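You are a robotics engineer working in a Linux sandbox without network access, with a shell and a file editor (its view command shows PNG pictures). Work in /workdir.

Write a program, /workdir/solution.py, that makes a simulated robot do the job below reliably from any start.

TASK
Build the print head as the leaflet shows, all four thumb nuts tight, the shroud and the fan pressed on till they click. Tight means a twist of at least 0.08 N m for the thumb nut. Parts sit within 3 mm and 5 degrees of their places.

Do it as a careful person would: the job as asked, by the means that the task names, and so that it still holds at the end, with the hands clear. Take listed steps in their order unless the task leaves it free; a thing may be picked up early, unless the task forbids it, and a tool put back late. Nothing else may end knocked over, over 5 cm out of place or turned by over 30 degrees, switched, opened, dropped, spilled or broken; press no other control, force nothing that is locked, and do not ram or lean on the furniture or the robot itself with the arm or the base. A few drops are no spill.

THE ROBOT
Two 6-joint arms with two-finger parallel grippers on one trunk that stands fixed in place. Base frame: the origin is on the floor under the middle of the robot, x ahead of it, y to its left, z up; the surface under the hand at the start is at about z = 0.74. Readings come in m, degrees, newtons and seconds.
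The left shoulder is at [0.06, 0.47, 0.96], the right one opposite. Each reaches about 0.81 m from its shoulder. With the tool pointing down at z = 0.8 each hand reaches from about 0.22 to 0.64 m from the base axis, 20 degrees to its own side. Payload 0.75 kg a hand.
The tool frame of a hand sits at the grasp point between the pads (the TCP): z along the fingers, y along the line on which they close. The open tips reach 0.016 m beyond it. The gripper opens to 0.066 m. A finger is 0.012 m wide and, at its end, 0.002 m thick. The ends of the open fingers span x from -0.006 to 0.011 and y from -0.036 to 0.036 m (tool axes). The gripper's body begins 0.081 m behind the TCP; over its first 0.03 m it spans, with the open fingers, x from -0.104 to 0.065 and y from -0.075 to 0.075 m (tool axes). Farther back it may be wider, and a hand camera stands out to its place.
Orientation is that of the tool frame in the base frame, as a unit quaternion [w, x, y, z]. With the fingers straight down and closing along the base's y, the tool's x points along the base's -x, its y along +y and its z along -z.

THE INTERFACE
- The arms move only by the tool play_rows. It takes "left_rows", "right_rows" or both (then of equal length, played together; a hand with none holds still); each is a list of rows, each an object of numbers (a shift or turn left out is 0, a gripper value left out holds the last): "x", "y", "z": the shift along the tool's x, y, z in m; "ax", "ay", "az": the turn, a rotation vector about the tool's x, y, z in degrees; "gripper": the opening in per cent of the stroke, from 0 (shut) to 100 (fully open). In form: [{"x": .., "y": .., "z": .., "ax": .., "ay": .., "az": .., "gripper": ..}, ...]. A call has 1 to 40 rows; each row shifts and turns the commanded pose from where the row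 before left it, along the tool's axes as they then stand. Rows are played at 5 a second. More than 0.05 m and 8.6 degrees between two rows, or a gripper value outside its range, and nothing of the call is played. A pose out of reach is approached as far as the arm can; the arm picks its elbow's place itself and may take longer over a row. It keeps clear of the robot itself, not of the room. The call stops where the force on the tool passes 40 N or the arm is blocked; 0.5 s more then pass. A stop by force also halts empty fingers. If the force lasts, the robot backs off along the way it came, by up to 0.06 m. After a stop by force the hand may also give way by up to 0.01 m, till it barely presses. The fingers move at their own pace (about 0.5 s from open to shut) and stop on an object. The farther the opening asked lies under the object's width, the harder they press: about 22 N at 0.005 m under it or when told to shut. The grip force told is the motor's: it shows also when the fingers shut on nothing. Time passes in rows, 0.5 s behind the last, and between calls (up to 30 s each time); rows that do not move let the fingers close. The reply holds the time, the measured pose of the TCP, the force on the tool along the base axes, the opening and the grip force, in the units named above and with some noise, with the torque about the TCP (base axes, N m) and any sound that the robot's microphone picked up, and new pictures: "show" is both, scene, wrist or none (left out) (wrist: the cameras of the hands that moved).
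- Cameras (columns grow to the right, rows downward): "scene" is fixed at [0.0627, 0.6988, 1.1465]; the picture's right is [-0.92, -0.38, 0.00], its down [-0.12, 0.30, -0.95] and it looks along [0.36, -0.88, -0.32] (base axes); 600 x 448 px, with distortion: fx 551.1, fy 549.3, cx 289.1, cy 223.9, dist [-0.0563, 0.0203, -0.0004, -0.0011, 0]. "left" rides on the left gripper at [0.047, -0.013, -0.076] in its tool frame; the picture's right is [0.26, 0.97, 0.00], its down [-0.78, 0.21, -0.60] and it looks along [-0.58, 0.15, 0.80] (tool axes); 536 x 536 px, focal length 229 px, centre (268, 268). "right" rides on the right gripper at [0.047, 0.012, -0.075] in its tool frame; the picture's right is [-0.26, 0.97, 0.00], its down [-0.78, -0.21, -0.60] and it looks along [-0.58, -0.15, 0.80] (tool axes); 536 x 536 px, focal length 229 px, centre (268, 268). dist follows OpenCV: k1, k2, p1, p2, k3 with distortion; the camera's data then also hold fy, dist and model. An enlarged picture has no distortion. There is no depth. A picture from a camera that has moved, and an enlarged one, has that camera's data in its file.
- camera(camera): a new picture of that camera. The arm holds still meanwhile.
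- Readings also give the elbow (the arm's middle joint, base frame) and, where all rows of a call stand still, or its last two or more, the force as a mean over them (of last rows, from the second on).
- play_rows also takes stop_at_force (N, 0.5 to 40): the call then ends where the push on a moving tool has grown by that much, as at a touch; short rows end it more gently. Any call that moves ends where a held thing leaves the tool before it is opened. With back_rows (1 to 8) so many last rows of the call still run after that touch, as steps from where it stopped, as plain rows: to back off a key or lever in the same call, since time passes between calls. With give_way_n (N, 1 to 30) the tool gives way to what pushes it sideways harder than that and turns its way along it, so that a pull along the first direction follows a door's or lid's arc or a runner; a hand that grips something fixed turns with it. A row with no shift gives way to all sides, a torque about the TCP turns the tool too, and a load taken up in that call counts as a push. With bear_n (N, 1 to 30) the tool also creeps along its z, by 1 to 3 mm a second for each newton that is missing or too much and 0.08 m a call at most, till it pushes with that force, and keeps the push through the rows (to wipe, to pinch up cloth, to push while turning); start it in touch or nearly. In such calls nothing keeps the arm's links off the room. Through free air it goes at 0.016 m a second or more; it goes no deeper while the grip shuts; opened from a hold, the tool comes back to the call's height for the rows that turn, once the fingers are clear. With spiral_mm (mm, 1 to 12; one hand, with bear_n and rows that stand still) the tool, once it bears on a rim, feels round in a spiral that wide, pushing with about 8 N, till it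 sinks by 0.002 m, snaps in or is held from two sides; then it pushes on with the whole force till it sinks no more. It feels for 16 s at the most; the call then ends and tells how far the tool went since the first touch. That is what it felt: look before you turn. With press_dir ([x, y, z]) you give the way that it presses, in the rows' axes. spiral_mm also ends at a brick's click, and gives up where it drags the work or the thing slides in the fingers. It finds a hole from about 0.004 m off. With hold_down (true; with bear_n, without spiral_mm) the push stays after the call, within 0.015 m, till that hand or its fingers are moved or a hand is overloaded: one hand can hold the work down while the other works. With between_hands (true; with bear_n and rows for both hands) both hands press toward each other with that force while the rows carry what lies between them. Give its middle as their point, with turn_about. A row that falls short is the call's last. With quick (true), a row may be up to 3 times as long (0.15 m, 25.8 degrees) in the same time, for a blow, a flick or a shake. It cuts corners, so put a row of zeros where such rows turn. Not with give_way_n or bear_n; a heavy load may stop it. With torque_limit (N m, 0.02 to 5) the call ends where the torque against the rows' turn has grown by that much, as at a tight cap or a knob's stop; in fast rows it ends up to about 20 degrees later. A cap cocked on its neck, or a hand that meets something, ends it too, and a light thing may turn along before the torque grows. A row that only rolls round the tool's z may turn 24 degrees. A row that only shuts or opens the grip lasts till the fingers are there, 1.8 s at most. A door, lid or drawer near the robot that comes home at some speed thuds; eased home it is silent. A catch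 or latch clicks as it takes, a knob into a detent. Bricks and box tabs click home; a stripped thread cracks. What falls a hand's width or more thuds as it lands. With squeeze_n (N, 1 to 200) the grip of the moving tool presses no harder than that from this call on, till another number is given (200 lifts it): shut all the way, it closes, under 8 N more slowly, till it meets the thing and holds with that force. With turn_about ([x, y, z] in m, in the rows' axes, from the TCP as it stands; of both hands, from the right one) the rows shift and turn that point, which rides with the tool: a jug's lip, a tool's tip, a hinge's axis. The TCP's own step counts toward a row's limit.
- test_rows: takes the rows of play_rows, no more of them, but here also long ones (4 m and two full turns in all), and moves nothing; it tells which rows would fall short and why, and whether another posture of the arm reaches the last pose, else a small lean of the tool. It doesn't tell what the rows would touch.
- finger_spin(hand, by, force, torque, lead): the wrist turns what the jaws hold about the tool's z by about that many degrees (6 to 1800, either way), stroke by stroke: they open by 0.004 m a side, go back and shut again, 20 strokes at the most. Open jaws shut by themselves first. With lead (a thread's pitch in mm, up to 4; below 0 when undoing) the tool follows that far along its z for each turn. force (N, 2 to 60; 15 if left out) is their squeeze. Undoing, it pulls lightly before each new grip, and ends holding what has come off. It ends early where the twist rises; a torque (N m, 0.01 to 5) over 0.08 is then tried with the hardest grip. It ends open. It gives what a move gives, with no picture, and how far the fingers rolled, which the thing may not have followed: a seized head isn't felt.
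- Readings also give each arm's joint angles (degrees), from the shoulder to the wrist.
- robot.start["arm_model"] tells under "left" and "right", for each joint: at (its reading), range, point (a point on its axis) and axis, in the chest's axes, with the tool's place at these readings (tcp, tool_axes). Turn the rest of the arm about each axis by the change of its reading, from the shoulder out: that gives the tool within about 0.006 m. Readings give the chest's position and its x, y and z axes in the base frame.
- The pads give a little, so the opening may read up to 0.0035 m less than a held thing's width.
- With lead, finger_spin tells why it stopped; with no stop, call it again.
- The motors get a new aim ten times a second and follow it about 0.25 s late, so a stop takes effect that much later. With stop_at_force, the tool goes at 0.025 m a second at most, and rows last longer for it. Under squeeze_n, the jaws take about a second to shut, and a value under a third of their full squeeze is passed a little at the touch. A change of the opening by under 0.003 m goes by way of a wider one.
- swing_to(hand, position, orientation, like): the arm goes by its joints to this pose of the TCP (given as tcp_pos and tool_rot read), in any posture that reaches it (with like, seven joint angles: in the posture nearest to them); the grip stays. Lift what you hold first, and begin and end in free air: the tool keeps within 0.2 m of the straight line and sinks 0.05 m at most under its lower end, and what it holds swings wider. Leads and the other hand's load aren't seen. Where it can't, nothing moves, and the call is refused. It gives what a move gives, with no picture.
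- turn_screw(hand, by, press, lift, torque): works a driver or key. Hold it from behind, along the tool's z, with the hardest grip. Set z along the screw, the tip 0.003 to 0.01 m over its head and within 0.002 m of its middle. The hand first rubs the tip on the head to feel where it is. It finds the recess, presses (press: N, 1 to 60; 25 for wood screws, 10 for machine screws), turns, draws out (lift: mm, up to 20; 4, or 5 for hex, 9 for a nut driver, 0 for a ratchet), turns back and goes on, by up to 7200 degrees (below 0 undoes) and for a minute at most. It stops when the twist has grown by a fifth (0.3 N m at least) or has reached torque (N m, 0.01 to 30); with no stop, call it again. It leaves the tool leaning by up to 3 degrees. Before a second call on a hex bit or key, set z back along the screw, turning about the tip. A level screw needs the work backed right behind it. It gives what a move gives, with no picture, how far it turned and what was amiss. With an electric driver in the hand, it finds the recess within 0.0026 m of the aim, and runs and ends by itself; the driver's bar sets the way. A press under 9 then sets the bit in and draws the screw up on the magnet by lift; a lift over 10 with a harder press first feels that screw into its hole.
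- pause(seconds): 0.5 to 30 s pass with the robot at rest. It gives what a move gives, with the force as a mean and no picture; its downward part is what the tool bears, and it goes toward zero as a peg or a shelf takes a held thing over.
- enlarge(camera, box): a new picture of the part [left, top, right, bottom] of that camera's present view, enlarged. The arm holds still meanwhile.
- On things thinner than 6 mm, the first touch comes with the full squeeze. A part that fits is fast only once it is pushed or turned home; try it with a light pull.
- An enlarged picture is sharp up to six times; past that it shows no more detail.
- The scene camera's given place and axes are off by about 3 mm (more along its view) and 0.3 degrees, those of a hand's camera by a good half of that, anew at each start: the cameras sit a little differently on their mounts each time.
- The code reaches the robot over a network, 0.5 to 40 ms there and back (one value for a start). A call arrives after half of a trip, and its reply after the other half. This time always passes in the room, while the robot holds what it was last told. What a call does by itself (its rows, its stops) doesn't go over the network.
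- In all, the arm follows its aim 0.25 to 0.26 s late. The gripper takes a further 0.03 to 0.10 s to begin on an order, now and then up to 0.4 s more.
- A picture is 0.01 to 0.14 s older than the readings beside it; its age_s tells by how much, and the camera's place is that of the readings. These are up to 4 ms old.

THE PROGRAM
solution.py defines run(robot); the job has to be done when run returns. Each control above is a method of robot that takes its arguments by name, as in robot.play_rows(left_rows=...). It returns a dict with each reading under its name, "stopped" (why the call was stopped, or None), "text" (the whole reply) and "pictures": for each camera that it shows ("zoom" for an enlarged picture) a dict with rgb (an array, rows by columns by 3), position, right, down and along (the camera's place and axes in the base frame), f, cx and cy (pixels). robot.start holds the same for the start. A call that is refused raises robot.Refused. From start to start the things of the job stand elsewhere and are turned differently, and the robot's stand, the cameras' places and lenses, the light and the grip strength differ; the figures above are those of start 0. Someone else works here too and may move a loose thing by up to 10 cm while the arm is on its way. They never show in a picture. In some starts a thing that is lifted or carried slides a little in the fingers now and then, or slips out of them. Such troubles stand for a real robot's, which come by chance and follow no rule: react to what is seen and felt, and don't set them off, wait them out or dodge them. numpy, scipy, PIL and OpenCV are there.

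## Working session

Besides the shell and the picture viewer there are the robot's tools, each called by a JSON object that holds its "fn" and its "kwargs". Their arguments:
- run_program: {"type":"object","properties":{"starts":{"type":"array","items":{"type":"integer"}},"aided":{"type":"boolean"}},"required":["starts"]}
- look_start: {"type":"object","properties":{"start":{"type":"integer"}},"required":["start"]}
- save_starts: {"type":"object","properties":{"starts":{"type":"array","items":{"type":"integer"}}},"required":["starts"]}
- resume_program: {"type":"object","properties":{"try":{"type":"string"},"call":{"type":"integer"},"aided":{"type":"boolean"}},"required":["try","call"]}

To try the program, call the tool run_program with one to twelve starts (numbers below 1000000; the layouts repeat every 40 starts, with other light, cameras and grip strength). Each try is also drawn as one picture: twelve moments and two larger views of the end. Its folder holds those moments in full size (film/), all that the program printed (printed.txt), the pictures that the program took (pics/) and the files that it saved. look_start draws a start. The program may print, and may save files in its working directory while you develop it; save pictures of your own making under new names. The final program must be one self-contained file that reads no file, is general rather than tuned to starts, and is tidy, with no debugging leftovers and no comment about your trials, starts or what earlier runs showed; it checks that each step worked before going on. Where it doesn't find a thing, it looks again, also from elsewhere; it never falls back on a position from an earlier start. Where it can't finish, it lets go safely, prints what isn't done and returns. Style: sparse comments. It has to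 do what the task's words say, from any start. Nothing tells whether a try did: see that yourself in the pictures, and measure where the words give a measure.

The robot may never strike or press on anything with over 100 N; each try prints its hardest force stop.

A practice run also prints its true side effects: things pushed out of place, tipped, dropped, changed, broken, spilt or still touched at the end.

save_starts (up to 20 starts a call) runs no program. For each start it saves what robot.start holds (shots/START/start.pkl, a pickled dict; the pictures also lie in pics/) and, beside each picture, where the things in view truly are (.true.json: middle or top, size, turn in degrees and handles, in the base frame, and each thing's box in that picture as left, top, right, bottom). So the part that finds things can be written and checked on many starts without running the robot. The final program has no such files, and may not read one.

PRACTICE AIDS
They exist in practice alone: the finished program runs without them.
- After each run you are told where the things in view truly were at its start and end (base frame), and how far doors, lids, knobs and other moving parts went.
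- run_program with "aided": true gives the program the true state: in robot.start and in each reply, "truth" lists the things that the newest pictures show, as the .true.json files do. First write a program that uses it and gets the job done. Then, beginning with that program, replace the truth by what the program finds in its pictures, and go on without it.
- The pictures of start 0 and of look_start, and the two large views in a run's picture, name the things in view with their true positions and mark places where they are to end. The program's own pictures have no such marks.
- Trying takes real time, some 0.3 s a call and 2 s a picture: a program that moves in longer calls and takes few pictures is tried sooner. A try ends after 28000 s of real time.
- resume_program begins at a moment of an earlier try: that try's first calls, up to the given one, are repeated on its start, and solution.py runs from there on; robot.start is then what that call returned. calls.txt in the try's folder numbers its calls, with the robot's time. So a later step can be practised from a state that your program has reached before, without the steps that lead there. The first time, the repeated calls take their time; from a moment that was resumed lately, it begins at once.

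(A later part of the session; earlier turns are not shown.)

```bash
cd /workdir; cat src/handle.py
```

```text
SWAY = np.array([0.0015, 0.0003, 0.001, 0.01, 0.04, 0.02])
TIP = np.array([0, 0, 0.016])
# For pressing on each kind: the height of its top and the gap between the fingertips (mm).
TOPS = {'round': (9, 7), 'hex': (9, 7), 'wheel': (10, 12), 'mount': (8, 8), 'hotend': (22, 8), 'shroud': (26, 34), 'fan': (10, 10)}


def pick(bench, arm, part, grasp):
    def goal(height=0.0):
        return shifted(part.T @ grasp.onto, UP * height)

    print('== pick', part.kind, part.T[:2, 3] * 1000, arm.side, 'tilt', grasp.tilt, grasp.lean, 'width', grasp.width, 'clock %.0f' % dbg.clock)  #DBG
    bench.travel(arm, goal(0.045), grasp.opening)
    part.doubt(0.001, 0.13 if part.kind == 'hex' else 0.02)
    bench.check(arm, part)
    arm.settle(goal(0.016), PAD, across=0.002, height=0.005, tries=3)
    bench.check(arm, part)
    arm.move(goal())
    arm.settle(goal(), PAD, across=0.0013, height=0.0015, lean=0.035, tries=4)
    arm.jaws(0)
    dbg.true(part.kind, part.T[:3, 3])  #DBG
    print('    closed', arm.width, arm.miss(goal(), PAD) * MM)  #DBG
    if not max(grasp.width - 0.0045, 0.001) < arm.width < grasp.width + 0.002:
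        arm.jaws(grasp.opening)
        part.doubt(0.003, 0.1)
        raise Setback('the fingers missed the %s' % part.kind)
    part.grip = inv(grasp.T) @ grasp.onto @ inv(arm.pose()) @ part.T
    part.grip = frame([0, -apply(part.grip, apply(grasp.T, PAD))[1], 0]) @ part.grip
    arm.held, part.width = part, arm.width
    arm.move(shifted(arm.pose(), UP * 0.014), still=0)


def inspect(bench, arm):
    """A close look at the part in the hand and at the plate behind it."""
    part = arm.held
    view = arm.picture(arm.box_around(apply(part.grip, part.shape.corners), 110))
    good = bench.fit_grip(arm, view, SWAY) or bench.fit_grip(arm, view, 4 * SWAY)
    if part is not bench.plate and bench.plate in bench.parts:
        bench.sight(arm, view, bench.plate)
    dbg.view(view, arm)  #DBG
    return good


def release(arm):
    part, T = arm.held, arm.pose() @ arm.held.grip
    part.grip, arm.held = None, None
    part.put(T, 0.0015, 0.03)
    arm.jaws(arm.width + 0.009)
    arm.move(shifted(arm.pose(), UP * 0.04))


def set_down(bench, arm, seat):
    part = arm.held

    def goal(height=0.0):
        return shifted(seat, UP * height) @ inv(part.grip)

    bench.travel(arm, goal(0.015))
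    bench.look(arm)
    inspect(bench, arm)
    arm.move(goal(-0.0015))
    print('    down', seat[:2, 3] * 1000, arm.miss(goal(), PAD) * MM, 'press %.1f' % arm.press)  #DBG
    release(arm)
    bench.check(arm, part)
    dbg.true(part.kind, part.T[:3, 3])  #DBG


def relay(bench, part, plan):
    _, arm, grasp, seat = plan
    pick(bench, arm, part, grasp)
    set_down(bench, arm, seat)


def put_away(bench, arm):
    part = arm.held
    seats, costs = free_places(bench, part, [arm])
    poses = seats @ inv(part.grip)
    for i in np.argsort(costs + strain(arm, poses))[:300]:
        if workable(bench, arm, poses[i], part.width + 0.009, part, {}) < np.inf:
            return set_down(bench, arm, seats[i])
    set_down(bench, arm, part.T)


def fetch(bench, kind, seat):
    """Take up a part of this kind so that it can go to its seat; gives the arm and the seat as it will be turned."""
    plate = bench.plate
    for _ in range(4):
        seats = np.array([plate.T @ seat @ turned(np.radians(a)) for a in TURNS[kind]])
        inward = (plate.T[:2, 3] - seats[0, :2, 3]) / 0.05
        loose, cache, best = [p for p in bench.lying() if p.kind == kind], {}, None
        for part in loose:
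            plan = plan_move(bench, part, seats, STEEPEST[kind], cache, lambda T: -0.5 * T[:, :2, 0] @ inward, best[0][0] if best else 9)
            best = (plan, part) if plan else best
        if best:
            (_, arm, grasp, place), part = best
            seat = inv(plate.T) @ place
            pick(bench, arm, part, grasp)
            return arm, seat
        arm = min(bench.arms, key=lambda a: upright(a, seats[:1, :3, 3], 0.09)[0])
        plans = [(plan, part) for part in loose for plan in [plan_relay(bench, part, [arm])] if plan]
        if not plans:
            break
        plan, part = min(plans, key=lambda o: o[0][0])
        relay(bench, part, plan)
    raise Setback('there is no %s within reach' % kind)


class Fitting:
    """A part on its way to a seat on the plate, which it first meets lead above that."""

    def __init__(self, bench, arm, seat, lead):
        self.bench, self.arm, self.part, self.seat, self.lead = bench, arm, arm.held, seat, lead

    @property
    def place(self):
        return self.bench.plate.T @ self.seat

    def goal(self, height=0.0):
        return shifted(self.place, UP * height) @ inv(self.part.grip)

    def off(self):
        """How far the held part is beside its seat and above it."""
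        e = gap(self.arm.pose() @ self.part.grip, self.place)
        print('    off', e * MM, 'press %.1f' % self.arm.press, self.arm.force)  #DBG
        return np.hypot(*e[:2]), e[2]

    def line_up(self):
        bench, arm = self.bench, self.arm
        bench.check(arm, bench.plate)
        if not inspect(bench, arm):
            arm.move(shifted(self.goal(self.lead + 0.02), np.random.uniform(-0.01, 0.01, 3) * [1, 1, 0]))
            return False
        arm.settle(self.goal(self.lead + 0.0035), self.part.grip[:3, 3], across=0.0012, height=0.002)
        bench.check(arm, bench.plate)
        return arm.settle(self.goal(self.lead + 0.003), self.part.grip[:3, 3], across=0.0006, height=0.0022)

    def review(self):
        self.bench.plate.doubt(0.001, 0.015)
        self.bench.look(self.arm)
        inspect(self.bench, self.arm)
        return self.off()

    def insert(self):
        arm, lead = self.arm, self.lead
        self.bench.travel(arm, self.goal(lead + 0.014))
        for _ in range(8):
            if not self.line_up():
                continue
            first = max(lead - 0.007, -0.002)
            arm.move(self.goal(first), 0.003)
            if self.off()[1] < max(lead - 0.0035, 0.0015):
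                if first > 0:
                    arm.move(self.goal(-0.001), 0.007)
                beside, above = self.review()
                if beside < 0.0025 and above < max(lead - 0.006, 0.0025):
                    return release(arm)
            arm.move(self.goal(lead + 0.008))
            self.bench.plate.doubt(0.001, 0.015)
        raise Setback('the %s would not go on' % self.part.kind)

    def hand_at(self, height, ahead):
        """The upright hand, turned as it is, with its fingertips over the part."""
        x = self.arm.pose()[:3, 0]
        return frame(apply(self.place, [0, 0, height]), rot([0, 0, np.arctan2(-x[1], -x[0])]) @ DOWN) @ frame([-ahead, 0, 0] - TIP)

    def press(self, forces):
        """Push on the part with the fingertips, ever harder till it clicks."""
        arm, (top, width) = self.arm, np.array(TOPS[self.part.kind]) / 1000
        arm.move(self.hand_at(top + self.lead + 0.004, 0.0035), grip=width)
        arm.settle(self.hand_at(top + 0.005, 0.0035), TIP, across=0.0012, height=0.003)
        arm.move(self.hand_at(top - 0.002, 0.0035), 0.003)
        for force in forces:
            arm.bear(force)
            if arm.clicked:
                break
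        arm.lean(0)
        arm.move(shifted(arm.pose(), UP * 0.03))
        self.bench.plate.doubt(0.002, 0.03)

    def rests(self):
        """How far above its seat the part is seen to rest; None if it isn't seen there."""
        bench, arm, plate, shape = self.bench, self.arm, self.bench.plate, self.part.shape
        bench.check(arm, plate)
        view = arm.picture(arm.box_at(apply(self.place, shape.centre), shape.radius + 0.012))
        bench.sight(arm, view, plate)
        view.T = arm.pose() @ arm.eye
        cov = spread([0.0005, 0.0005, 0.003, 0.02, 0.02, 0.02])
        body = locate(view, shape, self.place, cov, arm.blockers() + [(s, plate.T @ T, -0.0005) for s, T in bench.pieces])
        print('    rests %.2f/%d c%.2f' % (body.score, body.count, coloured(view, body)), gap(body.T, self.place) * MM)  #DBG
        dbg.view(view, arm)  #DBG
        dbg.true(self.part.kind, self.place[:3, 3])  #DBG
        dbg.true('plate', plate.T[:3, 3])  #DBG
        return (body.T - self.place)[2, 3] if body.score > PASS[self.part.kind] - 0.1 else None

    def show(self, height=0.0):
        """From now on the plate is looked for with this part on it."""
        bench = self.bench
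        bench.parts = [p for p in bench.parts if p is not self.part]
        bench.plate.shape = Shape.joined(bench.pieces + [(self.part.shape, shifted(self.seat, UP * height))])

    def done(self):
        self.show()
        self.bench.pieces.append((self.part.shape, self.seat))
        self.bench.loose[self.part.kind] -= 1


class Nut(Fitting):
    """A thumb nut is spun down by its rim; the last turns are made by bearing on its top, which also pins the loose plate."""

    END, PITCH, TRAVEL = np.radians(168), 0.0008, 0.005
    TIGHT = 0.11

    def comes_along(self):
        """Whether the plate follows a light pull on the nut."""
        arm, plate, scores = self.arm, self.bench.plate, []
        for lift in (0, 0.007):
            if lift:
                arm.move(shifted(arm.pose(), UP * lift))
            scores.append(refine(arm.picture(), Body(plate.shape, plate.T, spread([0.0012] * 3 + [0.005] * 3), arm.blockers())).score)
        print('    pull', scores)  #DBG
        return scores[1] < 0.75 * scores[0]

    def start(self):
        """Set the nut on its post and give it a first turn."""
        arm, lead = self.arm, self.lead
        q = arm.solve(self.goal(lead + 0.014))
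        if q is not None:
            self.seat = self.seat @ turned(q[5] * arm.chain.clockwise + np.radians(160))
        self.bench.travel(arm, self.goal(lead + 0.014))
        for _ in range(10):
            if not self.line_up():
                continue
            arm.move(self.goal(lead - 0.005), 0.003)
            arm.lean(4)
            begun, (beside, above) = arm.wound, self.review()
            if beside < 0.0016:
                arm.roll(self.END - arm.wound)
                beside, above = self.review()
            self.turns, rest = (arm.wound - begun) / 2 / np.pi, arm.pose()
            if beside < 0.0014 and above < 0.0047:
                return
            if self.comes_along():
                arm.move(rest)
                arm.lean(4)
                return
            arm.roll(begun - arm.wound)
        raise Setback('the nut would not start')

    @property
    def up(self):
        return max(self.TRAVEL - self.PITCH * self.turns, 0)

    def follow_plate(self):
        """Find the plate again, which may have turned about this post."""
        bench, arm, plate = self.bench, self.arm, self.bench.plate
        self.show(self.up)
        view, pivot = arm.picture(), frame(self.place[:3, 3])
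        for angles in (np.arange(-12, 5, 2), np.arange(0, 360, 3)):
            poses = [pivot @ turned(a) @ inv(pivot) @ plate.T for a in np.radians(angles)]
            before, found = plate.T, search(view, plate.shape, poses, 5, arm.blockers())
            plate.put(poses[found[0][1]] if found else before, 0.002, 0.03)
            seen = bench.sight(arm, view, plate)
            dbg.view(view, arm)  #DBG
            if seen:
                dbg.nut(self, before)  #DBG
                return abs(gap(plate.T, before)[5])
            plate.put(before, 0.002, 0.03)
        return 0.0

    def spin(self):
        arm = self.arm
        arm.held = None
        arm.lean(0, [opening(0.026)])
        while self.turns < 4.4:
            arm.roll(-self.END - arm.wound)
            if self.follow_plate() > 0.3:
                return
            arm.settle(self.hand_at(self.up + 0.005, 0.0005), TIP, across=0.0013, height=0.002, tries=4)
            arm.jaws(0)
            if arm.width < 0.015:
                self.bench.plate.shape = Shape.joined(self.bench.pieces)
                arm.jaws(0.026)
                raise Setback('the nut is not on its post')
            begun = arm.wound
            arm.lean(4)
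            arm.roll(self.END - arm.wound)
            self.turns += (arm.wound - begun) / 2 / np.pi
            arm.lean(0, [opening(0.026)])

    def onto_top(self, wound, ahead):
        arm = self.arm
        arm.move(self.hand_at(self.up + 0.015, ahead), still=0)
        arm.roll(wound - arm.wound, after=[opening(0.012)])
        self.follow_plate()
        arm.settle(self.hand_at(self.up + 0.0125, ahead), TIP, across=0.0007, height=0.002, lean=0.012)
        arm.move(self.hand_at(self.up + 0.008, ahead), 0.003)

    def rub(self, turn):
        """A light stroke on top: the fingertips slip once the nut is seated."""
        self.onto_top(-self.END, 0)
        self.arm.lean(9)
        self.arm.roll(np.radians(turn))
        self.turns += turn / 360
        self.arm.lean(0)

    def wrench(self, force):
        """Bear hard on the nut and turn; tells whether the twist rose to that of a tight nut."""
        arm, inward, x = self.arm, (self.bench.plate.T - self.place)[:2, 3], self.arm.pose()[:2, 0]
        wound = arm.wound + np.arctan2(x[1], x[0]) - np.arctan2(inward[1], inward[0]) - 0.2
        self.onto_top(np.clip((wound + np.pi) % (2 * np.pi) - np.pi, -self.END, self.END - 0.7), 0.003)
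        arm.bear(force)
        begun = arm.wound  #DBG
        tight = not arm.roll(np.radians(36), 2.5, torque_limit=self.TIGHT)
        print('    WRENCH', tight, 'rolled %.1f' % np.degrees(arm.wound - begun), 'twist %.3f' % arm.twist, 'press %.1f' % arm.press)  #DBG
        arm.lean(0)
        return tight

    def tighten(self):
        self.rub(300)
        self.rub(220)
        for attempt in range(10):
            if self.wrench(24 + min(attempt, 4)):
                self.arm.move(shifted(self.arm.pose(), UP * 0.025))
                self.follow_plate()
                return True
            if attempt % 2:
                self.rub(300)
        self.arm.move(shifted(self.arm.pose(), UP * 0.025))
        return False
```

```bash
cd /workdir; cat src/find.py src/debug.py tools/build.py tools/ov.py tools/sub.py
```

```text
# Radius of a part's spot on the table, and how much wider the bare ring round it is.
SIZES = [(0.042, 1.75, ('plate', 'mount')), (0.019, 2.0, ('shroud', 'fan', 'hotend')),
         (0.0095, 1.8, ('wheel', 'nut')), (0.0055, 1.9, ('round', 'hex'))]
# Least and greatest brightness, red to green and blue to green, relative to the wood.
TONES = {
    'dark': ((0, 0.8, 0.9), (0.9, 1.08, 1.55)), 'grey': ((0.4, 0.78, 1.05), (9, 1.03, 1.55)),
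    'light': ((0.9, 0.78, 1.05), (9, 1.03, 1.55)), 'brass': ((0, 0.85, 0), (9, 1.45, 0.85)),
    'red': ((0, 1.3, 0.8), (9, 9, 1.4)), 'orange': ((0, 1.17, 0.5), (9, 1.8, 1.1)),
    'blue': ((0, 0, 1.55), (9, 0.7, 9)), 'teal': ((0, 0, 0.95), (9, 0.74, 1.5)),
}


def share(view, points, name):
    """The share of these points that have a colour."""
    r, g, b = (view.sample(view.norm, view.project(points)[0][None])[0] + 0.03).T
    tone = np.c_[g, r / g, b / g]
    return ((tone > TONES[name][0]) & (tone < TONES[name][1])).all(1).mean()


def coloured(view, body):
    """The share of a fitted body's sample points that have the colour they should."""
    shares = []
    for name, points in body.shape.colours:
        points = apply(body.T, np.array(points) / 1000)
        points = points[view.open_to(points, [(body.shape, body.T, -0.0003), *body.blockers])]
        if len(points) > 1:
            shares.append(share(view, points, name))
    return np.mean(shares) if shares else 0


def foreign(view):
    """Where a picture shows something other than wood, be that in shade or overexposed."""
    r, g, b = np.moveaxis(view.norm + 0.03, -1, 0)
    g = np.where(view.rgb[..., 1] > 240, np.maximum(g, b), g)
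    r = np.where(view.rgb[..., 0] > 240, np.maximum(r, g), r)
    tone = np.log(np.dstack([g, r / g, b / g]))
    bare = ((g > 0.36) & (np.abs(tone[..., 1]) < 0.11) & (np.abs(tone[..., 2]) < 0.16)).astype(np.float32)
    weight = cv2.GaussianBlur(bare, (0, 0), 9) + 1e-3
    local = cv2.GaussianBlur(tone * bare[..., None], (0, 0), 9) / weight[..., None]
    odd = (np.linalg.norm((tone - local) / [0.45, 0.09, 0.13], axis=2) > 1) | (weight < 0.15)
    return cv2.morphologyEx(odd.astype(np.uint8), cv2.MORPH_CLOSE, np.ones((3, 3), np.uint8))


class Table:
    """A map of the table top, seen from above."""

    CELL, LOW = 0.002, np.array([0.1, -0.56])

    def __init__(self):
        self.votes = np.zeros((340, 560), np.float32)
        self.covered = np.zeros(self.votes.shape, np.uint8)
        self.depth = None

    @property
    def points(self):
        cells = np.moveaxis(np.indices(self.votes.shape), 0, -1)
        return np.dstack([self.LOW + cells * self.CELL, np.full(self.votes.shape, TABLE + 0.003)])

    def cells(self, points):
        return np.clip(np.round((points[:, :2] - self.LOW) / self.CELL).astype(np.int32), 0, np.array(self.votes.shape, np.int32) - 1)

    def flatten(self, view, blockers):
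        """Which cells a picture shows, and which of them aren't bare."""
        points = self.points
        coarse = points[1::3, 1::3]
        seen = view.open_to(coarse.reshape(-1, 3), blockers).reshape(coarse.shape[:2]) & view.steep(coarse)
        seen = (cv2.resize(seen.astype(np.float32), self.votes.shape[::-1]) > 0.9).astype(np.float32)
        return seen, seen * view.sample(foreign(view).astype(np.float32), view.project(points)[0])

    def spots(self, view, blockers, least):
        """Pixels where something of a part's size stands out, with the kinds of that size and colour; large ones first."""
        seen, odd = self.flatten(view, blockers)
        points, out = self.points, []
        for radius, wider, kinds in SIZES:
            k = radius / self.CELL
            n = int(k * wider + 2)
            d = np.hypot(*np.mgrid[-n:n + 1, -n:n + 1])
            (inside, a), (around, b) = ([cv2.filter2D(m, -1, (zone / zone.sum()).astype(np.float32)) for m in (odd, seen)]
                                        for zone in (d <= k, np.abs(d - k * wider) < 1.5))
            score = (inside / (a + 1e-3) - around / (b + 1e-3)) * (a > 0.8) * (b > 0.5)
            disc = np.c_[np.argwhere(d <= k) - n, np.zeros((d <= k).sum())] * self.CELL
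            while score.max() > least:
                i, j = np.unravel_index(score.argmax(), score.shape)
                fitting = [kind for kind in kinds if share(view, points[i, j] + disc, SHAPES[kind].colours[0][0]) > 0.08]
                out.append((view.project(points[i, j])[0], fitting))
                cv2.circle(score, (int(j), int(i)), int(1.5 * k) + 1, 0, -1)
        return out

    def see(self, view, blockers):
        seen, odd = self.flatten(view, blockers)
        self.votes += seen - 2 * odd
        self.depth = None

    def cover(self, hull):
        cv2.fillConvexPoly(self.covered, self.cells(hull)[:, ::-1].copy(), 1)
        self.depth = None

    def margin(self, points):
        """How far points lie inside the part of the table that is free of strange things."""
        if self.depth is None:
            free = (self.votes > 0).astype(np.uint8) | cv2.dilate(self.covered, np.ones((13, 13), np.uint8))
            free = cv2.medianBlur(free, 3)
            free &= cv2.dilate(cv2.fillConvexPoly(np.zeros_like(free), cv2.convexHull(cv2.findNonZero(self.covered)), 1),
                               cv2.getStructuringElement(cv2.MORPH_ELLIPSE, (61, 61)))
            inside, outside = (cv2.distanceTransform(m, cv2.DIST_L2, 5) for m in (free, 1 - free))
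            self.depth = (inside - outside) * self.CELL
        return self.depth[tuple(self.cells(points).T)]

    def holds(self, hull, margin):
        rim = np.vstack([hull + (np.roll(hull, 1, 0) - hull) * t for t in np.arange(0, 1, 0.2)])
        return self.margin(rim).min() >= margin


import pickle, time, base64, zlib
np.set_printoptions(precision=2, suppress=True, linewidth=200)
NAMES = {'carriage plate': 'plate', 'round spacer': 'round', 'hex spacer': 'hex', 'carriage wheel': 'wheel', 'thumb nut': 'nut',
         'hot end mount': 'mount', 'hot end': 'hotend', 'fan shroud': 'shroud', 'hot end fan': 'fan'}
MM = np.r_[[1000] * 3, [57.3] * 3]


_log = open('log.txt', 'w', buffering=1)
_print = print


def print(*a, **k):
    _print(*a, **k, file=_log)


class Spy:
    def __init__(self, robot):
        self.robot, self.start, self.Refused, self.calls, self.last = robot, robot.start, robot.Refused, 0, robot.start
        self.truth, self.said = robot.start.get('truth', []), set()

    def __getattr__(self, name):
        def call(**kw):
            r = getattr(self.robot, name)(**kw)
            self.calls += 1
            self.last = r
            dbg.clock = r.get('clock', dbg.clock)
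            if r.get('truth'):
                self.truth = r['truth']
            if r.get('heard'):
                print('  HEARD', self.calls, r['heard'])
            return r
        return call


class Debug:
    def __init__(self):
        self.n, self.fits, self.clock, self.notes, self.robot, self.t0 = 0, [], 0, [], None, time.time()

    def fit(self, view, part, body, good, T):
        idx, _ = view.edges(body.shape, body.T, body.blockers, 600)
        if len(idx):
            self.fits.append((view.project(apply(body.T, body.shape.pts[idx]))[0], good))
        if body.count >= 16:
            self.notes.append('%s%s %.2f/%d s%.0f %s' % ('' if good else '!', part.kind, body.score, body.count, getattr(body, 'surprise', 0),
                                                      (gap(body.T, T)[:3] * 1000).round(1).tolist()))

    def cand(self, kind, body):
        self.cands.append((body.score, '%s %.2f/%d c%.2f s%.0f' % (kind, body.score, body.count, body.colour, getattr(body, 'surprise', 0)), kind))
        best = {}
        for c in sorted(self.cands):
            best[c[2]] = c[1]
        self.notes = list(best.values())

    def spot(self, at, kinds):
        self.cands = []
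        print('   spot pic ', (at[:2] * 1000).round(), kinds)

    def grip(self, view, part, body, arm):
        idx, _ = view.edges(body.shape, body.T, body.blockers, 600)
        self.fits.append((view.project(apply(body.T, body.shape.pts[idx]))[0], 2))
        print('    grip %.2f/%d s%.0f' % (body.score, body.count, getattr(body, 'surprise', 0)), body.T[:3, 3] * 1000, 'moved', gap(body.T, part.grip) * MM, 'w', arm.width)

    def view(self, view, arm):
        self.n += 1
        cv2.imwrite('r%03d.jpg' % self.n, view.rgb[..., ::-1], [cv2.IMWRITE_JPEG_QUALITY, 95, cv2.IMWRITE_JPEG_SAMPLING_FACTOR, cv2.IMWRITE_JPEG_SAMPLING_FACTOR_444])
        pickle.dump(dict(f=view.f, c=view.c, T=view.T, eye=arm.eye, width=arm.width, side=arm.side, wood=view.wood, fits=self.fits,
                         held=arm.held and (arm.held.kind, arm.held.grip), truth=self.robot.truth, q=arm.q), open('r%03d.pkl' % self.n, 'wb'))
        print('   pic %d (call %d, %.0f s)' % (self.n, self.robot.calls, self.clock), '; '.join(self.notes[:5]), '+%d/%d' % (sum(n[0] != '!' for n in self.notes[5:]), len(self.notes[5:])))
        self.fits, self.notes = [], []

    def move(self, arm, before, path, aims, still, push):
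        pass

    def true(self, kind, near):
        ts = [t for t in self.robot.truth if NAMES.get(t['name']) == kind]
        if ts:
            t = min(ts, key=lambda t: np.linalg.norm(np.array(t['centre'][:2]) - near[:2]))
            print('    TRUE', kind, t['centre'], 'yaw', t.get('yaw'), 'tilt', t.get('tilt'), t.get('foot_top_z'), 'mine', (near * 1000).round(1))

    def nut(self, work, before):
        at = work.place[:3, 3]
        print('    nut turns %.2f plate turned %.1f' % (work.turns, np.degrees(gap(work.bench.plate.T, before)[5])),
              [(t['name'][:3], t['centre'], t['yaw'], t['tilt']) for t in self.robot.truth
               if t['name'] == 'carriage plate' or t['name'] == 'thumb nut' and np.linalg.norm(np.array(t['centre'][:2]) - at[:2]) < 0.025])

    def restore(self, robot):
        bench = loads(zlib.decompress(base64.b64decode(STATE)))
        self.n = 1000
        for arm in bench.arms:
            arm.robot, arm.aim = robot, None
            arm.take(robot.start)
        return bench

    def save(self, bench, tag):
        robots = [a.robot for a in bench.arms]
        for a in bench.arms:
            a.robot = None
        try:
            open('state_%04d_%s.pkl' % (self.robot.calls, tag), 'wb').write(dumps(bench))
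        finally:
            for a, r in zip(bench.arms, robots):
                a.robot = r


def dumps(obj):
    import io
    class P(pickle.Pickler):
        def persistent_id(self, o):
            if isinstance(o, type) and globals().get(o.__name__) is o and o.__module__ == Debug.__module__:
                return ('class', o.__name__)
            for k, s in SHAPES.items():
                if o is s:
                    return ('shape', k)
            if isinstance(o, dict) and 'pictures' in o and 'arm_model' not in o and o['pictures']:
                o['pictures'] = {}
    f = io.BytesIO()
    P(f).dump(obj)
    return f.getvalue()


def loads(data):
    import io
    class U(pickle.Unpickler):
        def persistent_load(self, p):
            return globals()[p[1]] if p[0] == 'class' else SHAPES[p[1]]
    return U(io.BytesIO(data)).load()


dbg = Debug()
"""build.py dev [state.pkl] | build.py final"""
import sys,re,base64,zlib,os
main=sys.argv[1]
mods=['kin','shape','models','see','arm','plan','find','bench','handle']
src=''.join(open(f'/workdir/src/{m}.py').read().rstrip('\n')+'\n' for m in mods)
job=open('/workdir/src/job.py').read()
if main=='final':
    src='\n'.join(l[4:-9] if l.endswith('#DEDENT') else l for l in (src+job).split('\n') if not l.endswith('#DBG'))
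else:
    src+=open('/workdir/src/debug.py').read()
    src+='\nSTATE = %r\n'%(base64.b64encode(zlib.compress(open(sys.argv[2],'rb').read())) if len(sys.argv)>2 else None)
    src+=job
    if main!='dev': src+=open(f'/workdir/src/{main}.py').read()
compile(src,'solution.py','exec')
open('/workdir/solution.py','w').write(src)
print(len(src.split('\n')),'lines')
"""ov.py run cols width n n n ... : overlays"""
import sys; sys.path.insert(0,'/workdir/tools')
import cv2,pickle,numpy as np,glob
from mont import mont
def ov(d,n,w,g=.7,plain=False):
    im=cv2.imread(f'{d}/r{n:03d}.jpg'); m=pickle.load(open(f'{d}/r{n:03d}.pkl','rb'))
    s=w/im.shape[1]; im=cv2.resize((255*(im/255.)**g).astype(np.uint8),None,fx=s,fy=s,interpolation=cv2.INTER_CUBIC)
    for uv,good in ([] if plain else m['fits']):
        for u,v in (uv+.5)*s-.5: cv2.circle(im,(int(u*16),int(v*16)),12,[(0,0,255),(0,255,0),(255,0,255)][int(good)],-1,cv2.LINE_AA,4)
    cv2.putText(im,str(n),(3,16),0,.6,(0,255,255),2)
    return im
if __name__=='__main__':
    d=glob.glob(f'/workdir/runs/{sys.argv[1]}*')[0]; w=int(sys.argv[3])
    mont([ov(d,int(n.rstrip('p')),w,plain=n.endswith('p')) for n in sys.argv[4:]],'/workdir/view/ov.png',int(sys.argv[2]),w)
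def sub(name, pairs):
    path=name if name.startswith('/') else f'/workdir/src/{name}.py'
    s=open(path).read()
    for a,b in pairs:
        if isinstance(a,tuple):
            assert s.count(a[0])==1,(path,a[0],s.count(a[0]))
            i=s.index(a[0]); j=s.index(a[1],i) if a[1] else len(s); s=s[:i]+b+s[j:]
        else:
            assert s.count(a)==1,(path,a,s.count(a))
            s=s.replace(a,b)
    open(path,'w').write(s)
```

```bash
cd /workdir; cat src/see.py src/models.py; ls runs/030_start0 | grep -v -E '^r[0-9]'
```

```text
def woodiness(rgb):
    r, g, b = np.moveaxis(rgb.astype(np.float32) + 1, -1, 0)
    return (r > 60) & (r < 252) & (g / r > 0.66) & (g / r < 0.97) & (b / g > 0.5) & (b / g < 0.88)


class View:
    """One picture, with the camera's pose T in the frame that bodies are given in."""

    def __init__(self, pic, T, wood=None):
        self.rgb, self.T, self.maps = pic['rgb'], T, {}
        self.f, self.c = pic['f'], np.array([pic['cx'], pic['cy']]) - 0.5
        self.size = np.array(self.rgb.shape[1::-1])
        small = self.rgb[::4, ::4]
        mask = woodiness(small)
        if wood is None:
            wood = np.median(small[mask], axis=0) if mask.sum() > 200 else np.array([170.0, 140, 100])
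        level = np.median(small[mask][:, 1]) if mask.sum() > 500 else wood[1]
        self.wood = wood * level / wood[1]
        self.norm = cv2.GaussianBlur(self.rgb.astype(np.float32), (0, 0), 0.7) / self.wood.astype(np.float32)
        self.feature = cv2.transform(self.norm, np.float32([[0.25, 0.3, 0.15], [1.3, -1.3, 0], [0, 0.8, -0.8]]))

    def project(self, pts):
        c = (pts - self.T[:3, 3]) @ self.T[:3, :3]
        return c[..., :2] / np.maximum(c[..., 2:], 1e-4) * self.f + self.c, c

    def ray(self, uv):
        uv = np.asarray(uv, float)
        return np.concatenate([(uv - self.c) / self.f, np.ones(uv.shape[:-1] + (1,))], -1) @ self.T[:3, :3].T

    def on_plane(self, uv, z):
        d = self.ray(uv)
        return self.T[:3, 3] + d * (z - self.T[2, 3]) / d[..., 2:]

    def steep(self, pts):
        d = self.T[:3, 3] - pts
        return np.linalg.norm(d, axis=-1) < 1.8 * d[..., 2]

    def sample(self, image, uv):
        uv = uv.astype(np.float32)
        return cv2.remap(image, uv[..., 0], uv[..., 1], cv2.INTER_LINEAR, borderMode=cv2.BORDER_REPLICATE)

    def open_to(self, pts, blockers, border=3):
        uv, c = self.project(pts)
        ok = (c[:, 2] > 0.02) & (uv > border).all(1) & (uv < self.size - 1 - border).all(1)
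        for shape, T, margin in blockers:
            if ok.any():
                Ti = inv(T)
                ok[ok] = ~shape.hides(apply(Ti, self.T[:3, 3]), apply(Ti, pts[ok]), margin)
        return ok

    def edges(self, shape, T, blockers=(), limit=400):
        """The edge points of a shape that show in this picture, with their weights."""
        eye = apply(inv(T), self.T[:3, 3])
        look = eye - shape.pts
        f1, f2 = (look * shape.n1).sum(1) > 0, (look * shape.n2).sum(1) > 0
        weight = shape.weight * np.where(f1 != f2, 1, shape.sharp * f1)
        idx = np.flatnonzero(weight > 0)
        idx = idx[self.open_to(apply(T, shape.pts[idx]), [(shape, T, -0.00012), *blockers])]
        if len(idx) > limit:
            idx = idx[np.linspace(0, len(idx) - 1, limit).astype(int)]
        return idx, weight[idx]

    def normals(self, shape, T, idx):
        pts = apply(T, shape.pts[idx])
        uv, c = self.project(pts)
        t = self.project(pts + shape.dirs[idx] @ T[:3, :3].T * 1e-4)[0] - uv
        t /= np.linalg.norm(t, axis=1)[:, None] + 1e-12
        return pts, uv, c, np.c_[-t[:, 1], t[:, 0]]

    def nearest_edge(self, uv, n, reach):
        """Offset along each normal to the likeliest edge, and its strength."""
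        k = int(np.ceil(reach)) + 2
        d = np.arange(-k, k + 1)
        line = uv[:, None] + d[None, :, None] * n[:, None]
        side = (n[:, ::-1] * [1, -1])[:, None]
        a, b, c = (self.sample(self.feature, line + s * side) for s in (-1, 0, 1))
        mean = (a + b + c) / 3
        g = np.linalg.norm(mean[:, 2:] - mean[:, :-2], axis=2) / 2
        along = np.linalg.norm(c - a, axis=2)[:, 2:-2] / 2
        mid = g[:, 1:-1]
        peak = (mid >= g[:, :-2]) & (mid > g[:, 2:]) & (mid > along)
        score = peak * mid / (mid + 0.06) * np.exp(-(d[2:-2] / reach) ** 2)
        j, i = score.argmax(1), np.arange(len(uv))
        lo, top, hi = g[i, j], g[i, j + 1], g[i, j + 2]
        shift = np.clip(0.5 * (lo - hi) / np.minimum(lo - 2 * top + hi, -1e-9), -0.5, 0.5)
        return d[2:-2][j] + shift, top * peak[i, j]

    def responses(self, blur):
        if blur in self.maps:
            return self.maps[blur]
        gx, gy = (cv2.Sobel(self.feature, cv2.CV_32F, *d, ksize=3) / 8 for d in ((1, 0), (0, 1)))
        xx, xy, yy = (gx * gx).sum(2), (gx * gy).sum(2), (gy * gy).sum(2)
        total = xx + yy
        strength = total / (total + 0.025 ** 2) / (total + 1e-9)
        maps = []
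        for a in np.arange(8) * np.pi / 8:
            fit = np.maximum((xx - yy) * np.float32(np.cos(2 * a)) + 2 * xy * np.float32(np.sin(2 * a)), 0) * strength
            maps.append(cv2.GaussianBlur(fit, (0, 0), blur))
        self.maps[blur] = np.array(maps)
        return self.maps[blur]


def search(view, shape, poses, reach, blockers=(), blur=1.0):
    """Slide each pose over the picture by up to reach pixels; gives (score, pose index, pixel shift), best first."""
    maps = np.pad(view.responses(blur), ((0, 0), (reach, reach), (reach, reach)))
    found = []
    for k, T in enumerate(poses):
        idx, w = view.edges(shape, T, blockers, 140)
        if len(idx) < 10:
            continue
        _, uv, _, n = view.normals(shape, T, idx)
        bins = np.round(np.arctan2(n[:, 1], n[:, 0]) * 8 / np.pi).astype(int) % 8
        total = np.zeros((2 * reach + 1,) * 2, np.float32)
        for (u, v), b, wi in zip(np.round(uv).astype(int), bins, w):
            total += np.float32(wi) * maps[b, v:v + 2 * reach + 1, u:u + 2 * reach + 1]
        _, best, _, at = cv2.minMaxLoc(total)
        found.append((best / w.sum(), k, np.array(at) - reach))
    return sorted(found, key=lambda f: -f[0])


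class Body:
    """A shape at a pose, with the covariance of that pose (shift and turn about its origin)."""

    def __init__(self, shape, T, cov, blockers=()):
        self.shape, self.T, self.prior, self.blockers = shape, T.copy(), T.copy(), blockers
        self.root = np.linalg.cholesky(cov + 1e-12 * np.eye(6))
        self.score, self.count = 0.0, 0


def spread(sigma, T=np.eye(4)):
    B = np.kron(np.eye(2), T[:3, :3]) * sigma
    return B @ B.T


def edge_terms(view, shape, T, idx, weight, reach):
    """Residuals (px), their weights, and their slopes for a shift and a turn of the shape about its origin."""
    pts, uv, c, n = view.normals(shape, T, idx)
    offset, strength = view.nearest_edge(uv, n, reach)
    g = np.c_[n, -(n * c[:, :2]).sum(1) / c[:, 2]] * view.f / c[:, 2:] @ view.T[:3, :3].T
    w = weight * strength ** 2 / (strength ** 2 + 0.02 ** 2)
    return offset, w, np.c_[g, np.cross(pts - T[:3, 3], g)]


def refine(view, body, reaches=(5, 4, 3, 2, 2)):
    """Fit a body to the picture's edges; body.score is the share of them that is found."""
    for step, reach in enumerate(reaches):
        if step in (0, 2):
            idx, weight = view.edges(body.shape, body.T, body.blockers)
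        body.count = len(idx)
        if len(idx) < 8:
            body.score = 0.0
            return body
        r, w, slopes = edge_terms(view, body.shape, body.T, idx, weight, reach)
        J, pull = slopes @ body.root, np.linalg.solve(body.root, gap(body.prior, body.T))
        x = np.zeros(6)
        for scale in (reach, reach / 2, reach / 3):
            robust = w / (1 + ((r - J @ x) / scale) ** 2) ** 2
            x = np.linalg.solve(J.T @ (J * robust[:, None]) + np.eye(6), J.T @ (robust * r) + pull)
        d = body.root @ x
        body.T = frame(body.T[:3, 3] + d[:3], rot(d[3:]) @ body.T[:3, :3])
        r = r - J @ x
    body.score = float((w * np.exp(-(r / (1 + view.f / 900)) ** 2)).sum() / weight.sum())
    body.info, body.pull = slopes.T @ (slopes * robust[:, None]), slopes.T @ (robust * r)
    body.surprise = float((np.linalg.solve(body.root, gap(body.T, body.prior)) ** 2).sum())
    return body


def locate(view, shape, T, cov, blockers=(), turns=(0,)):
    """The best fit of a shape near the pose T."""
    centre = apply(T, shape.centre)
    uv, c = view.project(centre)
    sway = np.sqrt(np.linalg.eigvalsh(cov[:3, :3])[-1]) * view.f / max(c[2], 0.05)
    starts = [T]
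    if sway > 1.2 or len(turns) > 1:
        poses = [T @ frame(R=rot([0, 0, a])) for a in turns]
        found = search(view, shape, poses, int(np.clip(3 * sway + 2, 4, 60)), blockers, 1 + view.f / 900)
        for _, k, shift in found[:3]:
            starts.append(frame(view.ray(uv + shift) * c[2] + view.T[:3, 3] - centre) @ poses[k])
    fits = []
    for start in starts:
        body = Body(shape, T, cov, blockers)
        body.T = start
        fits.append(refine(view, body))
    return max(fits, key=lambda b: b.score and b.score - 0.003 * b.surprise)


POSTS = np.array([(-40, 30), (40, 30), (-40, -30), (40, -30)])
DECK, POST_TOP = 6, 41


def plate_shape():
    s = Shape(2.5)
    s.prism(rounded(-54, 54, -44, 44, 5.9), DECK - 1.8, DECK, inner=0.3)
    s.box(-16, 16, 34.3, 42.8, DECK, DECK + 8.9)
    for at in POSTS:
        s.lathe([(2.5, DECK), (2.5, POST_TOP - 1.5), (1.4, POST_TOP)], at, 12, inner=0)
        s.mark(circle(1.4, at, 8), POST_TOP, 0.4)
    s.colours = [('dark', [(x, y, DECK) for x in (-45, -20, 0, 20, 45) for y in (-35, -12, 12)]),
                 ('red', [(x, 39, DECK + 8.9) for x in (-10, 0, 10)])]
    return s


def round_shape():
    s = Shape(1.5)
    s.lathe([(5.5, 0), (6, 0.5), (6, 8.5)], inner=0)
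    s.mark(circle(5.5), 9)
    s.mark(circle(3.3), 9, 0.8)
    s.mark(circle(2.8), 8.5, 0.4)
    s.colours = [('grey', [(*p, 9) for p in circle(4.4, sides=8)])]
    return s


def hex_shape():
    s = Shape(1.5)
    s.lathe([(6.79, 0), (6.79, 9)], sides=6)
    s.mark(circle(2.95), 9, 0.7)
    s.colours = [('brass', [(*p, 9) for p in circle(4.5, sides=8)])]
    return s


def wheel_shape():
    s = Shape(2)
    s.lathe([(9.9, 0), (12, 1.9), (12, 8.1), (9.9, 10)], inner=0)
    s.mark(circle(8.05), 10)
    s.mark(circle(3.3), 10, 0.5)
    s.colours = [('dark', [(*p, 9.5) for p in circle(10.2, sides=8)]), ('grey', [(*p, 10) for p in circle(5.6, sides=8)])]
    return s


def nut_shape():
    s = Shape(2)
    s.lathe([(9.62, 0), (9.62, 10)], weight=0.6)
    s.mark(circle(4.255), 10, 1.5)
    s.colours = [('blue', [(*p, 10) for p in circle(7, sides=8)])]
    return s


def mount_shape():
    s = Shape(2.5)
    s.prism(rounded(-52, 52, 20, 40, 3), 4, 8, inner=0.4)
    s.prism(rounded(-52, 52, -40, -20, 3), 4, 8, inner=0.4)
    s.box(-23, 23, -22, 22, 4, 8, inner=0.4)
    for at in POSTS:
        s.lathe([(5, 0), (5, 4)], at, 8, weight=0)
        s.mark(circle(2.8, at, 16), 8)
    rail = [(11.3, 8), (14.9, 8), (11.3, 16.3), (14.9, 16.3), (12.3, 18), (13.9, 18)]
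    for k in (-1, 1):
        s.solid([(k * x, y, z) for y in (-8, 19.2) for x, z in rail], weight=0.3, inner=0.5)
        s.solid([(k * x, y, z) for z, d in ((8, 0), (23.3, 0), (25.7, 1.2))
                 for x in (6.3 + d, 17) for y in (23.6 + d, 28.8 - d)], weight=0.4)
    s.box(-6.3, 6.3, 23.6, 28.8, 8, 13, weight=0)
    s.colours = [('orange', [(x, y, 8) for x in (-48, -28, 0, 28, 48) for y in (-34, -25, 35)] + [(19, 0, 8), (-19, 0, 8)])]
    return s


def hotend_shape():
    s = Shape(2)
    s.box(-11, 11, -10.8, 15, 0, 22, inner=0.3, weight=0.6)
    s.solid([(x * (10 - 0.8 * (i != 0)), -20.75 + y * (6.25 - 0.8 * (i != 1)), 11 + z * (7.5 - 0.8 * (i != 2)))
             for x in (-1, 1) for y in (-1, 1) for z in (-1, 1) for i in range(3)], inner=0)
    for r0, r1, y0, y1, weight, inner in [(0.5, 2.6, -34, -31.2, 0.5, 0), (3.8, 3.8, -31.2, -27, 0.5, 0), (8, 8, 15, 20.2, 0.5, 0.3),
                                          (6, 6, 20.2, 26.2, 0.5, 0), (8, 8, 26.2, 30, 0.7, 0.3), (3.2, 3.2, 30, 34, 1, 0)]:
        s.lathe([(r0, y0), (r1, y1)], (0, 11), 16, 'y', weight=weight, inner=inner)
    s.colours = [('grey', [(x, y, 22) for x in (-6, 0, 6) for y in (-6, 2, 10)]),
                 ('red', [(x, y, 18.5) for x in (-6, 0, 6) for y in (-23, -19)])]
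    return s


def shroud_shape():
    s = Shape(2.5)
    s.box(-23, 23, -23, 23, 23, 26, inner=0.5)
    s.mark(circle(14, sides=32), 26)
    for k in (-1, 1):
        s.box(k * 15, k * 20, -23, 23, 0, 23, inner=0.4)
        for j in (-1, 1):
            s.box(k * 20.6, k * 23, j * 12.3, j * 23, 26, 31, inner=0.3)
            s.box(k * 12.3, k * 23, j * 20.6, j * 23, 26, 31, inner=0.3)
    s.colours = [('teal', [(*p, 26) for p in circle(18, sides=12)])]
    return s


def fan_shape():
    s = Shape(2.5)
    s.prism(rounded(-20, 20, -20, 20, 3), 0, 10, inner=0.4)
    s.mark(circle(9, sides=32), 10)
    s.mark(circle(18.4, sides=32), 10, 0.3)
    for k in (-1, 1):
        for j in (-1, 1):
            s.mark(circle(1.6, (16 * k, 16 * j), 10), 10, 0.3)
    s.colours = [('dark', [(*p, 10) for p in circle(16, sides=12)]), ('light', [(*p, 10) for p in circle(5, sides=6)])]
    return s


def finger_shape(k):
    s = Shape(2)
    tip = [(x, y, 16) for x in (-1.3, 8.5) for y in (0.2, 2.3)]
    root = [(21.4, 4.8, -40), (-19.7, 4.8, -40), (21.1, 22, -40), (-18, 22, -40)]
    s.solid([(x, k * y, z) for x, y, z in tip + root], inner=0)
    bow = [(21, -40), (29, -47), (31.5, -54), (30, -61), (24, -68), (21, -95), (-26, -95), (-26, -57), (-19, -40)]
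    s.solid([(x, k * y, z) for x, z in bow for y in (4.5 - (z + 40) * 0.08, 25)], weight=0)
    return s


def palm_shape():
    s = Shape(8)
    s.box(-30, 30, -75, 75, -200, -81)
    s.box(25, 65, -28, 28, -111, -66)
    s.box(-112, -25, -28, 28, -165, -81)
    return s


SHAPES = {name: s.done() for name, s in {
    'plate': plate_shape(), 'round': round_shape(), 'hex': hex_shape(),
    'wheel': wheel_shape(), 'nut': nut_shape(), 'mount': mount_shape(), 'hotend': hotend_shape(),
    'shroud': shroud_shape(), 'fan': fan_shape(), 'finger+': finger_shape(1), 'finger-': finger_shape(-1),
    'palm': palm_shape()}.items()}

calls.txt
film
film.png
log.txt
pics
printed.txt
solution.py
state_0201_survey.pkl
state_0264_round.pkl
state_0300_round.pkl
state_0332_hex.pkl
state_0355_hex.pkl
state_0388_wheel.pkl
state_0433_wheel.pkl
state_0457_wheel.pkl
state_0479_wheel.pkl
state_0503_mount.pkl
state_0530_nut.pkl
state_0632_nut.pkl
```

```bash
cd /workdir; awk '/== pick nut/{n++} n>=2' runs/030_start0/log.txt | cut -c1-260 | head -120
```

```text
== pick nut [ 413.45 -200.94] right tilt 0 0 width 0.019399999999999997 clock 542
   pic 315 (call 634, 545 s) shroud 0.80/169 s0 [0.3, 0.1, 0.1]; fan 0.90/181 s0 [-0.2, -0.2, 0.5]; nut 0.93/68 s0 [0.1, -0.0, -0.3]; nut 0.86/63 s0 [1.3, -0.0, -0.7] +0/0
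    settle [  0.69  -2.33 -30.04  -0.7   -0.26   0.09]
    settle [ 1.51 -1.19 -1.57 -0.58 -0.34  0.07]
   pic 316 (call 636, 547 s) shroud 0.83/169 s0 [0.2, -0.1, 0.2]; fan 0.90/147 s0 [-0.0, -0.2, 0.3]; nut 0.94/68 s0 [0.2, 0.0, -0.3]; nut 0.83/59 s0 [0.9, -0.0, -0.3] +0/0
    settle [-1.94 -2.75 -2.51 -0.41  0.23 -0.  ]
    settle [ 1.37  0.15  0.82 -0.11 -0.01 -0.09]
    settle [0.65 0.8  0.91 0.05 0.13 0.09]
    TRUE nut [0.415, -0.202, 0.745] yaw -3.0 tilt 0 [0.74, 0.75] mine [ 413.4 -200.9  740. ]
    closed 0.0184 [-0.41  1.65  0.99  0.02  0.25  0.31]
   pic 317 (call 643, 558 s) plate 0.70/400 s1 [0.4, 0.1, -0.2]; fan 0.89/57 s0 [-0.1, -0.3, 0.2] +0/0
    grip 0.82/59 s1 [-1.1  -0.19 18.87] moved [-1.16 -0.23  0.35  0.14 -0.53  0.18] w 0.0184
   pic 318 (call 644, 558 s) plate 0.68/68 s1 [-0.1, 0.0, -0.2] +0/0
    settle [  0.63   2.2  -10.54   0.65  -0.44   0.66]
    settle [-0.72 -0.03 -0.24  0.03  0.14  0.18]
   pic 319 (call 646, 559 s) plate 0.67/400 s1 [0.2, 0.2, -0.0]; fan 0.89/23 s0 [-0.1, -0.1, 0.0] +0/0
    settle [-0.66  0.13 -0.69  0.02  0.08  0.12]
    settle [ 1.28  0.41  0.43  0.17  0.01 -0.09]
    settle [ 0.3  -0.24  1.76  0.02  0.27 -0.19]
   pic 320 (call 651, 564 s) plate 0.68/400 s1 [0.2, 0.8, 0.0] +0/0
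    grip 0.79/59 s0 [-1.14 -0.21 18.95] moved [-0.04 -0.02  0.09 -0.08  0.05  0.03] w 0.0184
   pic 321 (call 652, 564 s) plate 0.53/57 s1 [0.1, 0.1, -0.1] +0/0
    off [-0.89 -0.3   4.73  0.01 -0.31 -0.36] press 6.2 [-0.4 -1.4  8.9]
   pic 322 (call 654, 567 s) !plate 0.18/400 s1 [0.5, 0.9, 0.5] +0/0
    grip 0.82/59 s0 [-1.16 -0.23 18.76] moved [-0.02 -0.03 -0.2   0.1  -0.19  0.02] w 0.0184
   pic 323 (call 655, 567 s) !plate 0.24/55 s0 [0.1, 0.3, -0.1] +0/0
    off [-0.36 -1.76  4.13 -0.35 -0.17 32.44] press 2.3 [-0.3  0.2  5.1]
    pull [0.1849269867280564, 0.17849887323972646]
   pic 324 (call 660, 572 s) !plate 0.07/400 s2 [-0.2, 1.8, -0.2]; !fan 0.09/23 s0 [0.1, -0.1, 0.1] +0/0
   pic 325 (call 661, 572 s) !plate 0.04/400 s0 [0.3, 0.4, -0.3] +0/0
Trying again: the plate is not where it was.
   pic 326 (call 664, 579 s) shroud 0.67/174 s0 [0.1, -0.3, -0.2]; !fan 0.07/219 s0 [-0.0, 0.4, -0.1]; nut 0.87/20 s0 [0.3, -0.2, -0.2] +0/0
  forget fan [ 337.45 -148.25]
   spot pic  [382. -68.] ['plate']
   pic 327 (call 666, 579 s) plate 0.14/400 c0.38 s2 +0/0
   spot pic  [ 392. -166.] ['fan']
   pic 328 (call 667, 579 s) fan 0.93/205 c0.92 s0 +0/0
  found fan [ 392.77 -166.43] 58 0.93 0.92
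  gather ['plate']
   pic 329 (call 669, 581 s) shroud 0.72/256 s0 [0.3, -0.2, -0.7]; fan 0.88/205 s0 [0.3, 0.1, 0.1]; nut 0.92/70 s0 [1.3, -0.6, -1.3] +0/0
   spot pic  [404. -64.] ['plate']
   pic 330 (call 670, 581 s) plate 0.17/400 c0.34 s1 +0/0
  gather ['plate']
   pic 331 (call 672, 584 s) shroud 0.75/241 s0 [0.4, -0.4, -0.6]; !fan 0.39/220 s0 [0.6, -0.1, -0.8] +0/0
  forget fan [ 392.91 -166.41]
   spot pic  [ 370. -144.] ['plate']
   pic 332 (call 674, 584 s) plate 0.16/400 c0.46 s1 +0/0
   spot pic  [ 398. -170.] ['fan']
   pic 333 (call 675, 584 s) fan 0.41/220 c0.21 s0 +0/0
  gather ['plate', 'fan']
   pic 334 (call 677, 586 s) !shroud 0.35/249 s0 [-0.7, 0.3, 0.5]; hotend 0.79/53 s0 [-0.6, 0.2, 0.1]; nut 0.75/70 s0 [0.7, 0.2, -1.0]; nut 0.88/70 s0 [1.3, -0.5, -1.8] +0/0
  forget shroud [ 499.06 -192.6 ]
   spot pic  [388. -64.] ['plate']
   pic 335 (call 679, 586 s) plate 0.14/400 c0.17 s3 +0/0
   spot pic  [ 504. -182.] ['plate']
   pic 336 (call 680, 586 s) plate 0.15/400 c0.29 s0 +0/0
   spot pic  [ 384. -164.] ['fan']
   pic 337 (call 681, 586 s) fan 0.23/197 c0.12 s0 +0/0
   spot pic  [ 512. -206.] ['shroud', 'fan']
   pic 338 (call 682, 586 s) fan 0.26/219 c0.33 s0; shroud 0.38/249 c0.42 s1 +0/0
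  gather ['plate', 'shroud', 'fan']
   pic 339 (call 685, 593 s) hotend 0.64/196 s1 [0.7, -0.7, -0.2]; nut 0.68/37 s0 [-0.0, 0.0, 0.1]; nut 0.65/70 s0 [-0.7, 0.6, 0.5] +0/0
   spot pic  [176. 108.] ['plate']
   pic 340 (call 686, 593 s) plate 0.22/400 c0.40 s12 +0/0
   spot pic  [ 404. -166.] ['fan']
   pic 341 (call 687, 593 s) fan 0.93/162 c1.00 s6 +0/0
  found fan [ 392.63 -165.8 ] 58 0.93 1.00
  gather ['plate', 'shroud']
   pic 342 (call 689, 596 s) hotend 0.67/259 s1 [0.3, 0.9, 0.2]; nut 0.75/70 s0 [1.2, -1.5, -2.1] +0/0
   spot pic  [ 686. -100.] ['plate']
   pic 343 (call 690, 596 s) plate 0.24/400 c0.23 s0 +0/0
  gather ['plate', 'shroud']
   pic 344 (call 693, 603 s) !nut 0.17/69 s0 [0.1, 0.4, 0.5]; !nut 0.13/69 s1 [-0.5, -1.1, -0.0] +0/0
  forget nut [572.07 -43.41]
  forget nut [ 606.02 -195.93]
   spot pic  [ 778. -364.] ['plate']
   pic 345 (call 696, 603 s) plate 0.24/400 c0.39 s6 +0/0
   spot pic  [546. -58.] ['plate']
   pic 346 (call 697, 603 s) plate 0.12/400 c0.41 s1 +0/0
   spot pic  [ 652. -178.] ['plate']
   pic 347 (call 698, 603 s) plate 0.20/400 c0.38 s4 +0/0
   spot pic  [ 510. -204.] ['shroud']
   pic 348 (call 699, 603 s) shroud 0.85/139 c1.00 s10 +0/0
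  found shroud [ 498.43 -191.82] -180 0.85 1.00
   spot pic  [490. -70.] ['nut']
   pic 349 (call 700, 603 s) nut 0.26/69 c0.75 s0 +0/0
  gather ['plate', 'nut']
   pic 350 (call 702, 609 s) shroud 0.57/147 s0 [0.1, 0.9, 0.4] +0/0
   spot pic  [ 346. -398.] ['plate']
   pic 351 (call 703, 609 s) plate 0.14/400 c0.32 s2 +0/0
   spot pic  [ 602. -196.] ['nut']
   pic 352 (call 704, 609 s) nut 0.97/69 c1.00 s0 +0/0
  found nut [ 606.32 -195.46] -0 0.97 1.00
   spot pic  [ 448. -496.] ['nut']
   pic 353 (call 705, 609 s) nut 0.31/69 c0.62 s0 +0/0
   spot pic  [ 466. -500.] ['nut']
   pic 354 (call 706, 609 s) nut 0.25/70 c0.38 s0 +0/0
   spot pic  [ 448. -544.] ['nut']
   pic 355 (call 707, 609 s) nut 0.25/70 c0.50 s0 +0/0
   spot pic  [ 470. -546.] ['nut']
   pic 356 (call 708, 609 s) nut 0.25/70 c0.50 s0 +0/0
  gather ['plate', 'nut']
   pic 357 (call 711, 615 s) !shroud 0.39/70 s3 [2.9, -1.2, 1.5] +0/0
   spot pic  [572. -44.] ['nut']
   pic 358 (call 712, 615 s) nut 0.93/69 c1.00 s1 +0/0
  found nut [571.54 -42.93] -0 0.93 1.00
  gather ['plate']
   pic 359 (call 715, 620 s) !shroud 0.23/18 s1 [-1.1, 0.5, 0.0]; fan 0.90/219 s0 [0.3, -0.4, 0.5] +0/0
   spot pic  [ 414. -270.] ['plate']
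   pic 360 (call 716, 620 s) plate 0.14/400 c0.31 s0 +0/0
   spot pic  [ 470. -400.] ['plate']
   pic 361 (call 717, 620 s) plate 0.17/400 c0.36 s1 +0/0
  gather ['plate']
   pic 362 (call 720, 624 s)  +0/0
   spot pic  [176. 256.] ['plate']
   pic 363 (call 721, 624 s) plate 0.21/400 c0.50 s0 +0/0
   spot pic  [156. 194.] ['plate']
   pic 364 (call 722, 624 s) plate 0.18/400 c0.50 s0 +0/0
  gather ['plate']
   pic 365 (call 725, 630 s) shroud 0.63/227 s0 [-0.2, -0.7, 0.4]; nut 0.91/70 s1 [-0.6, 1.5, -1.4] +0/0
```

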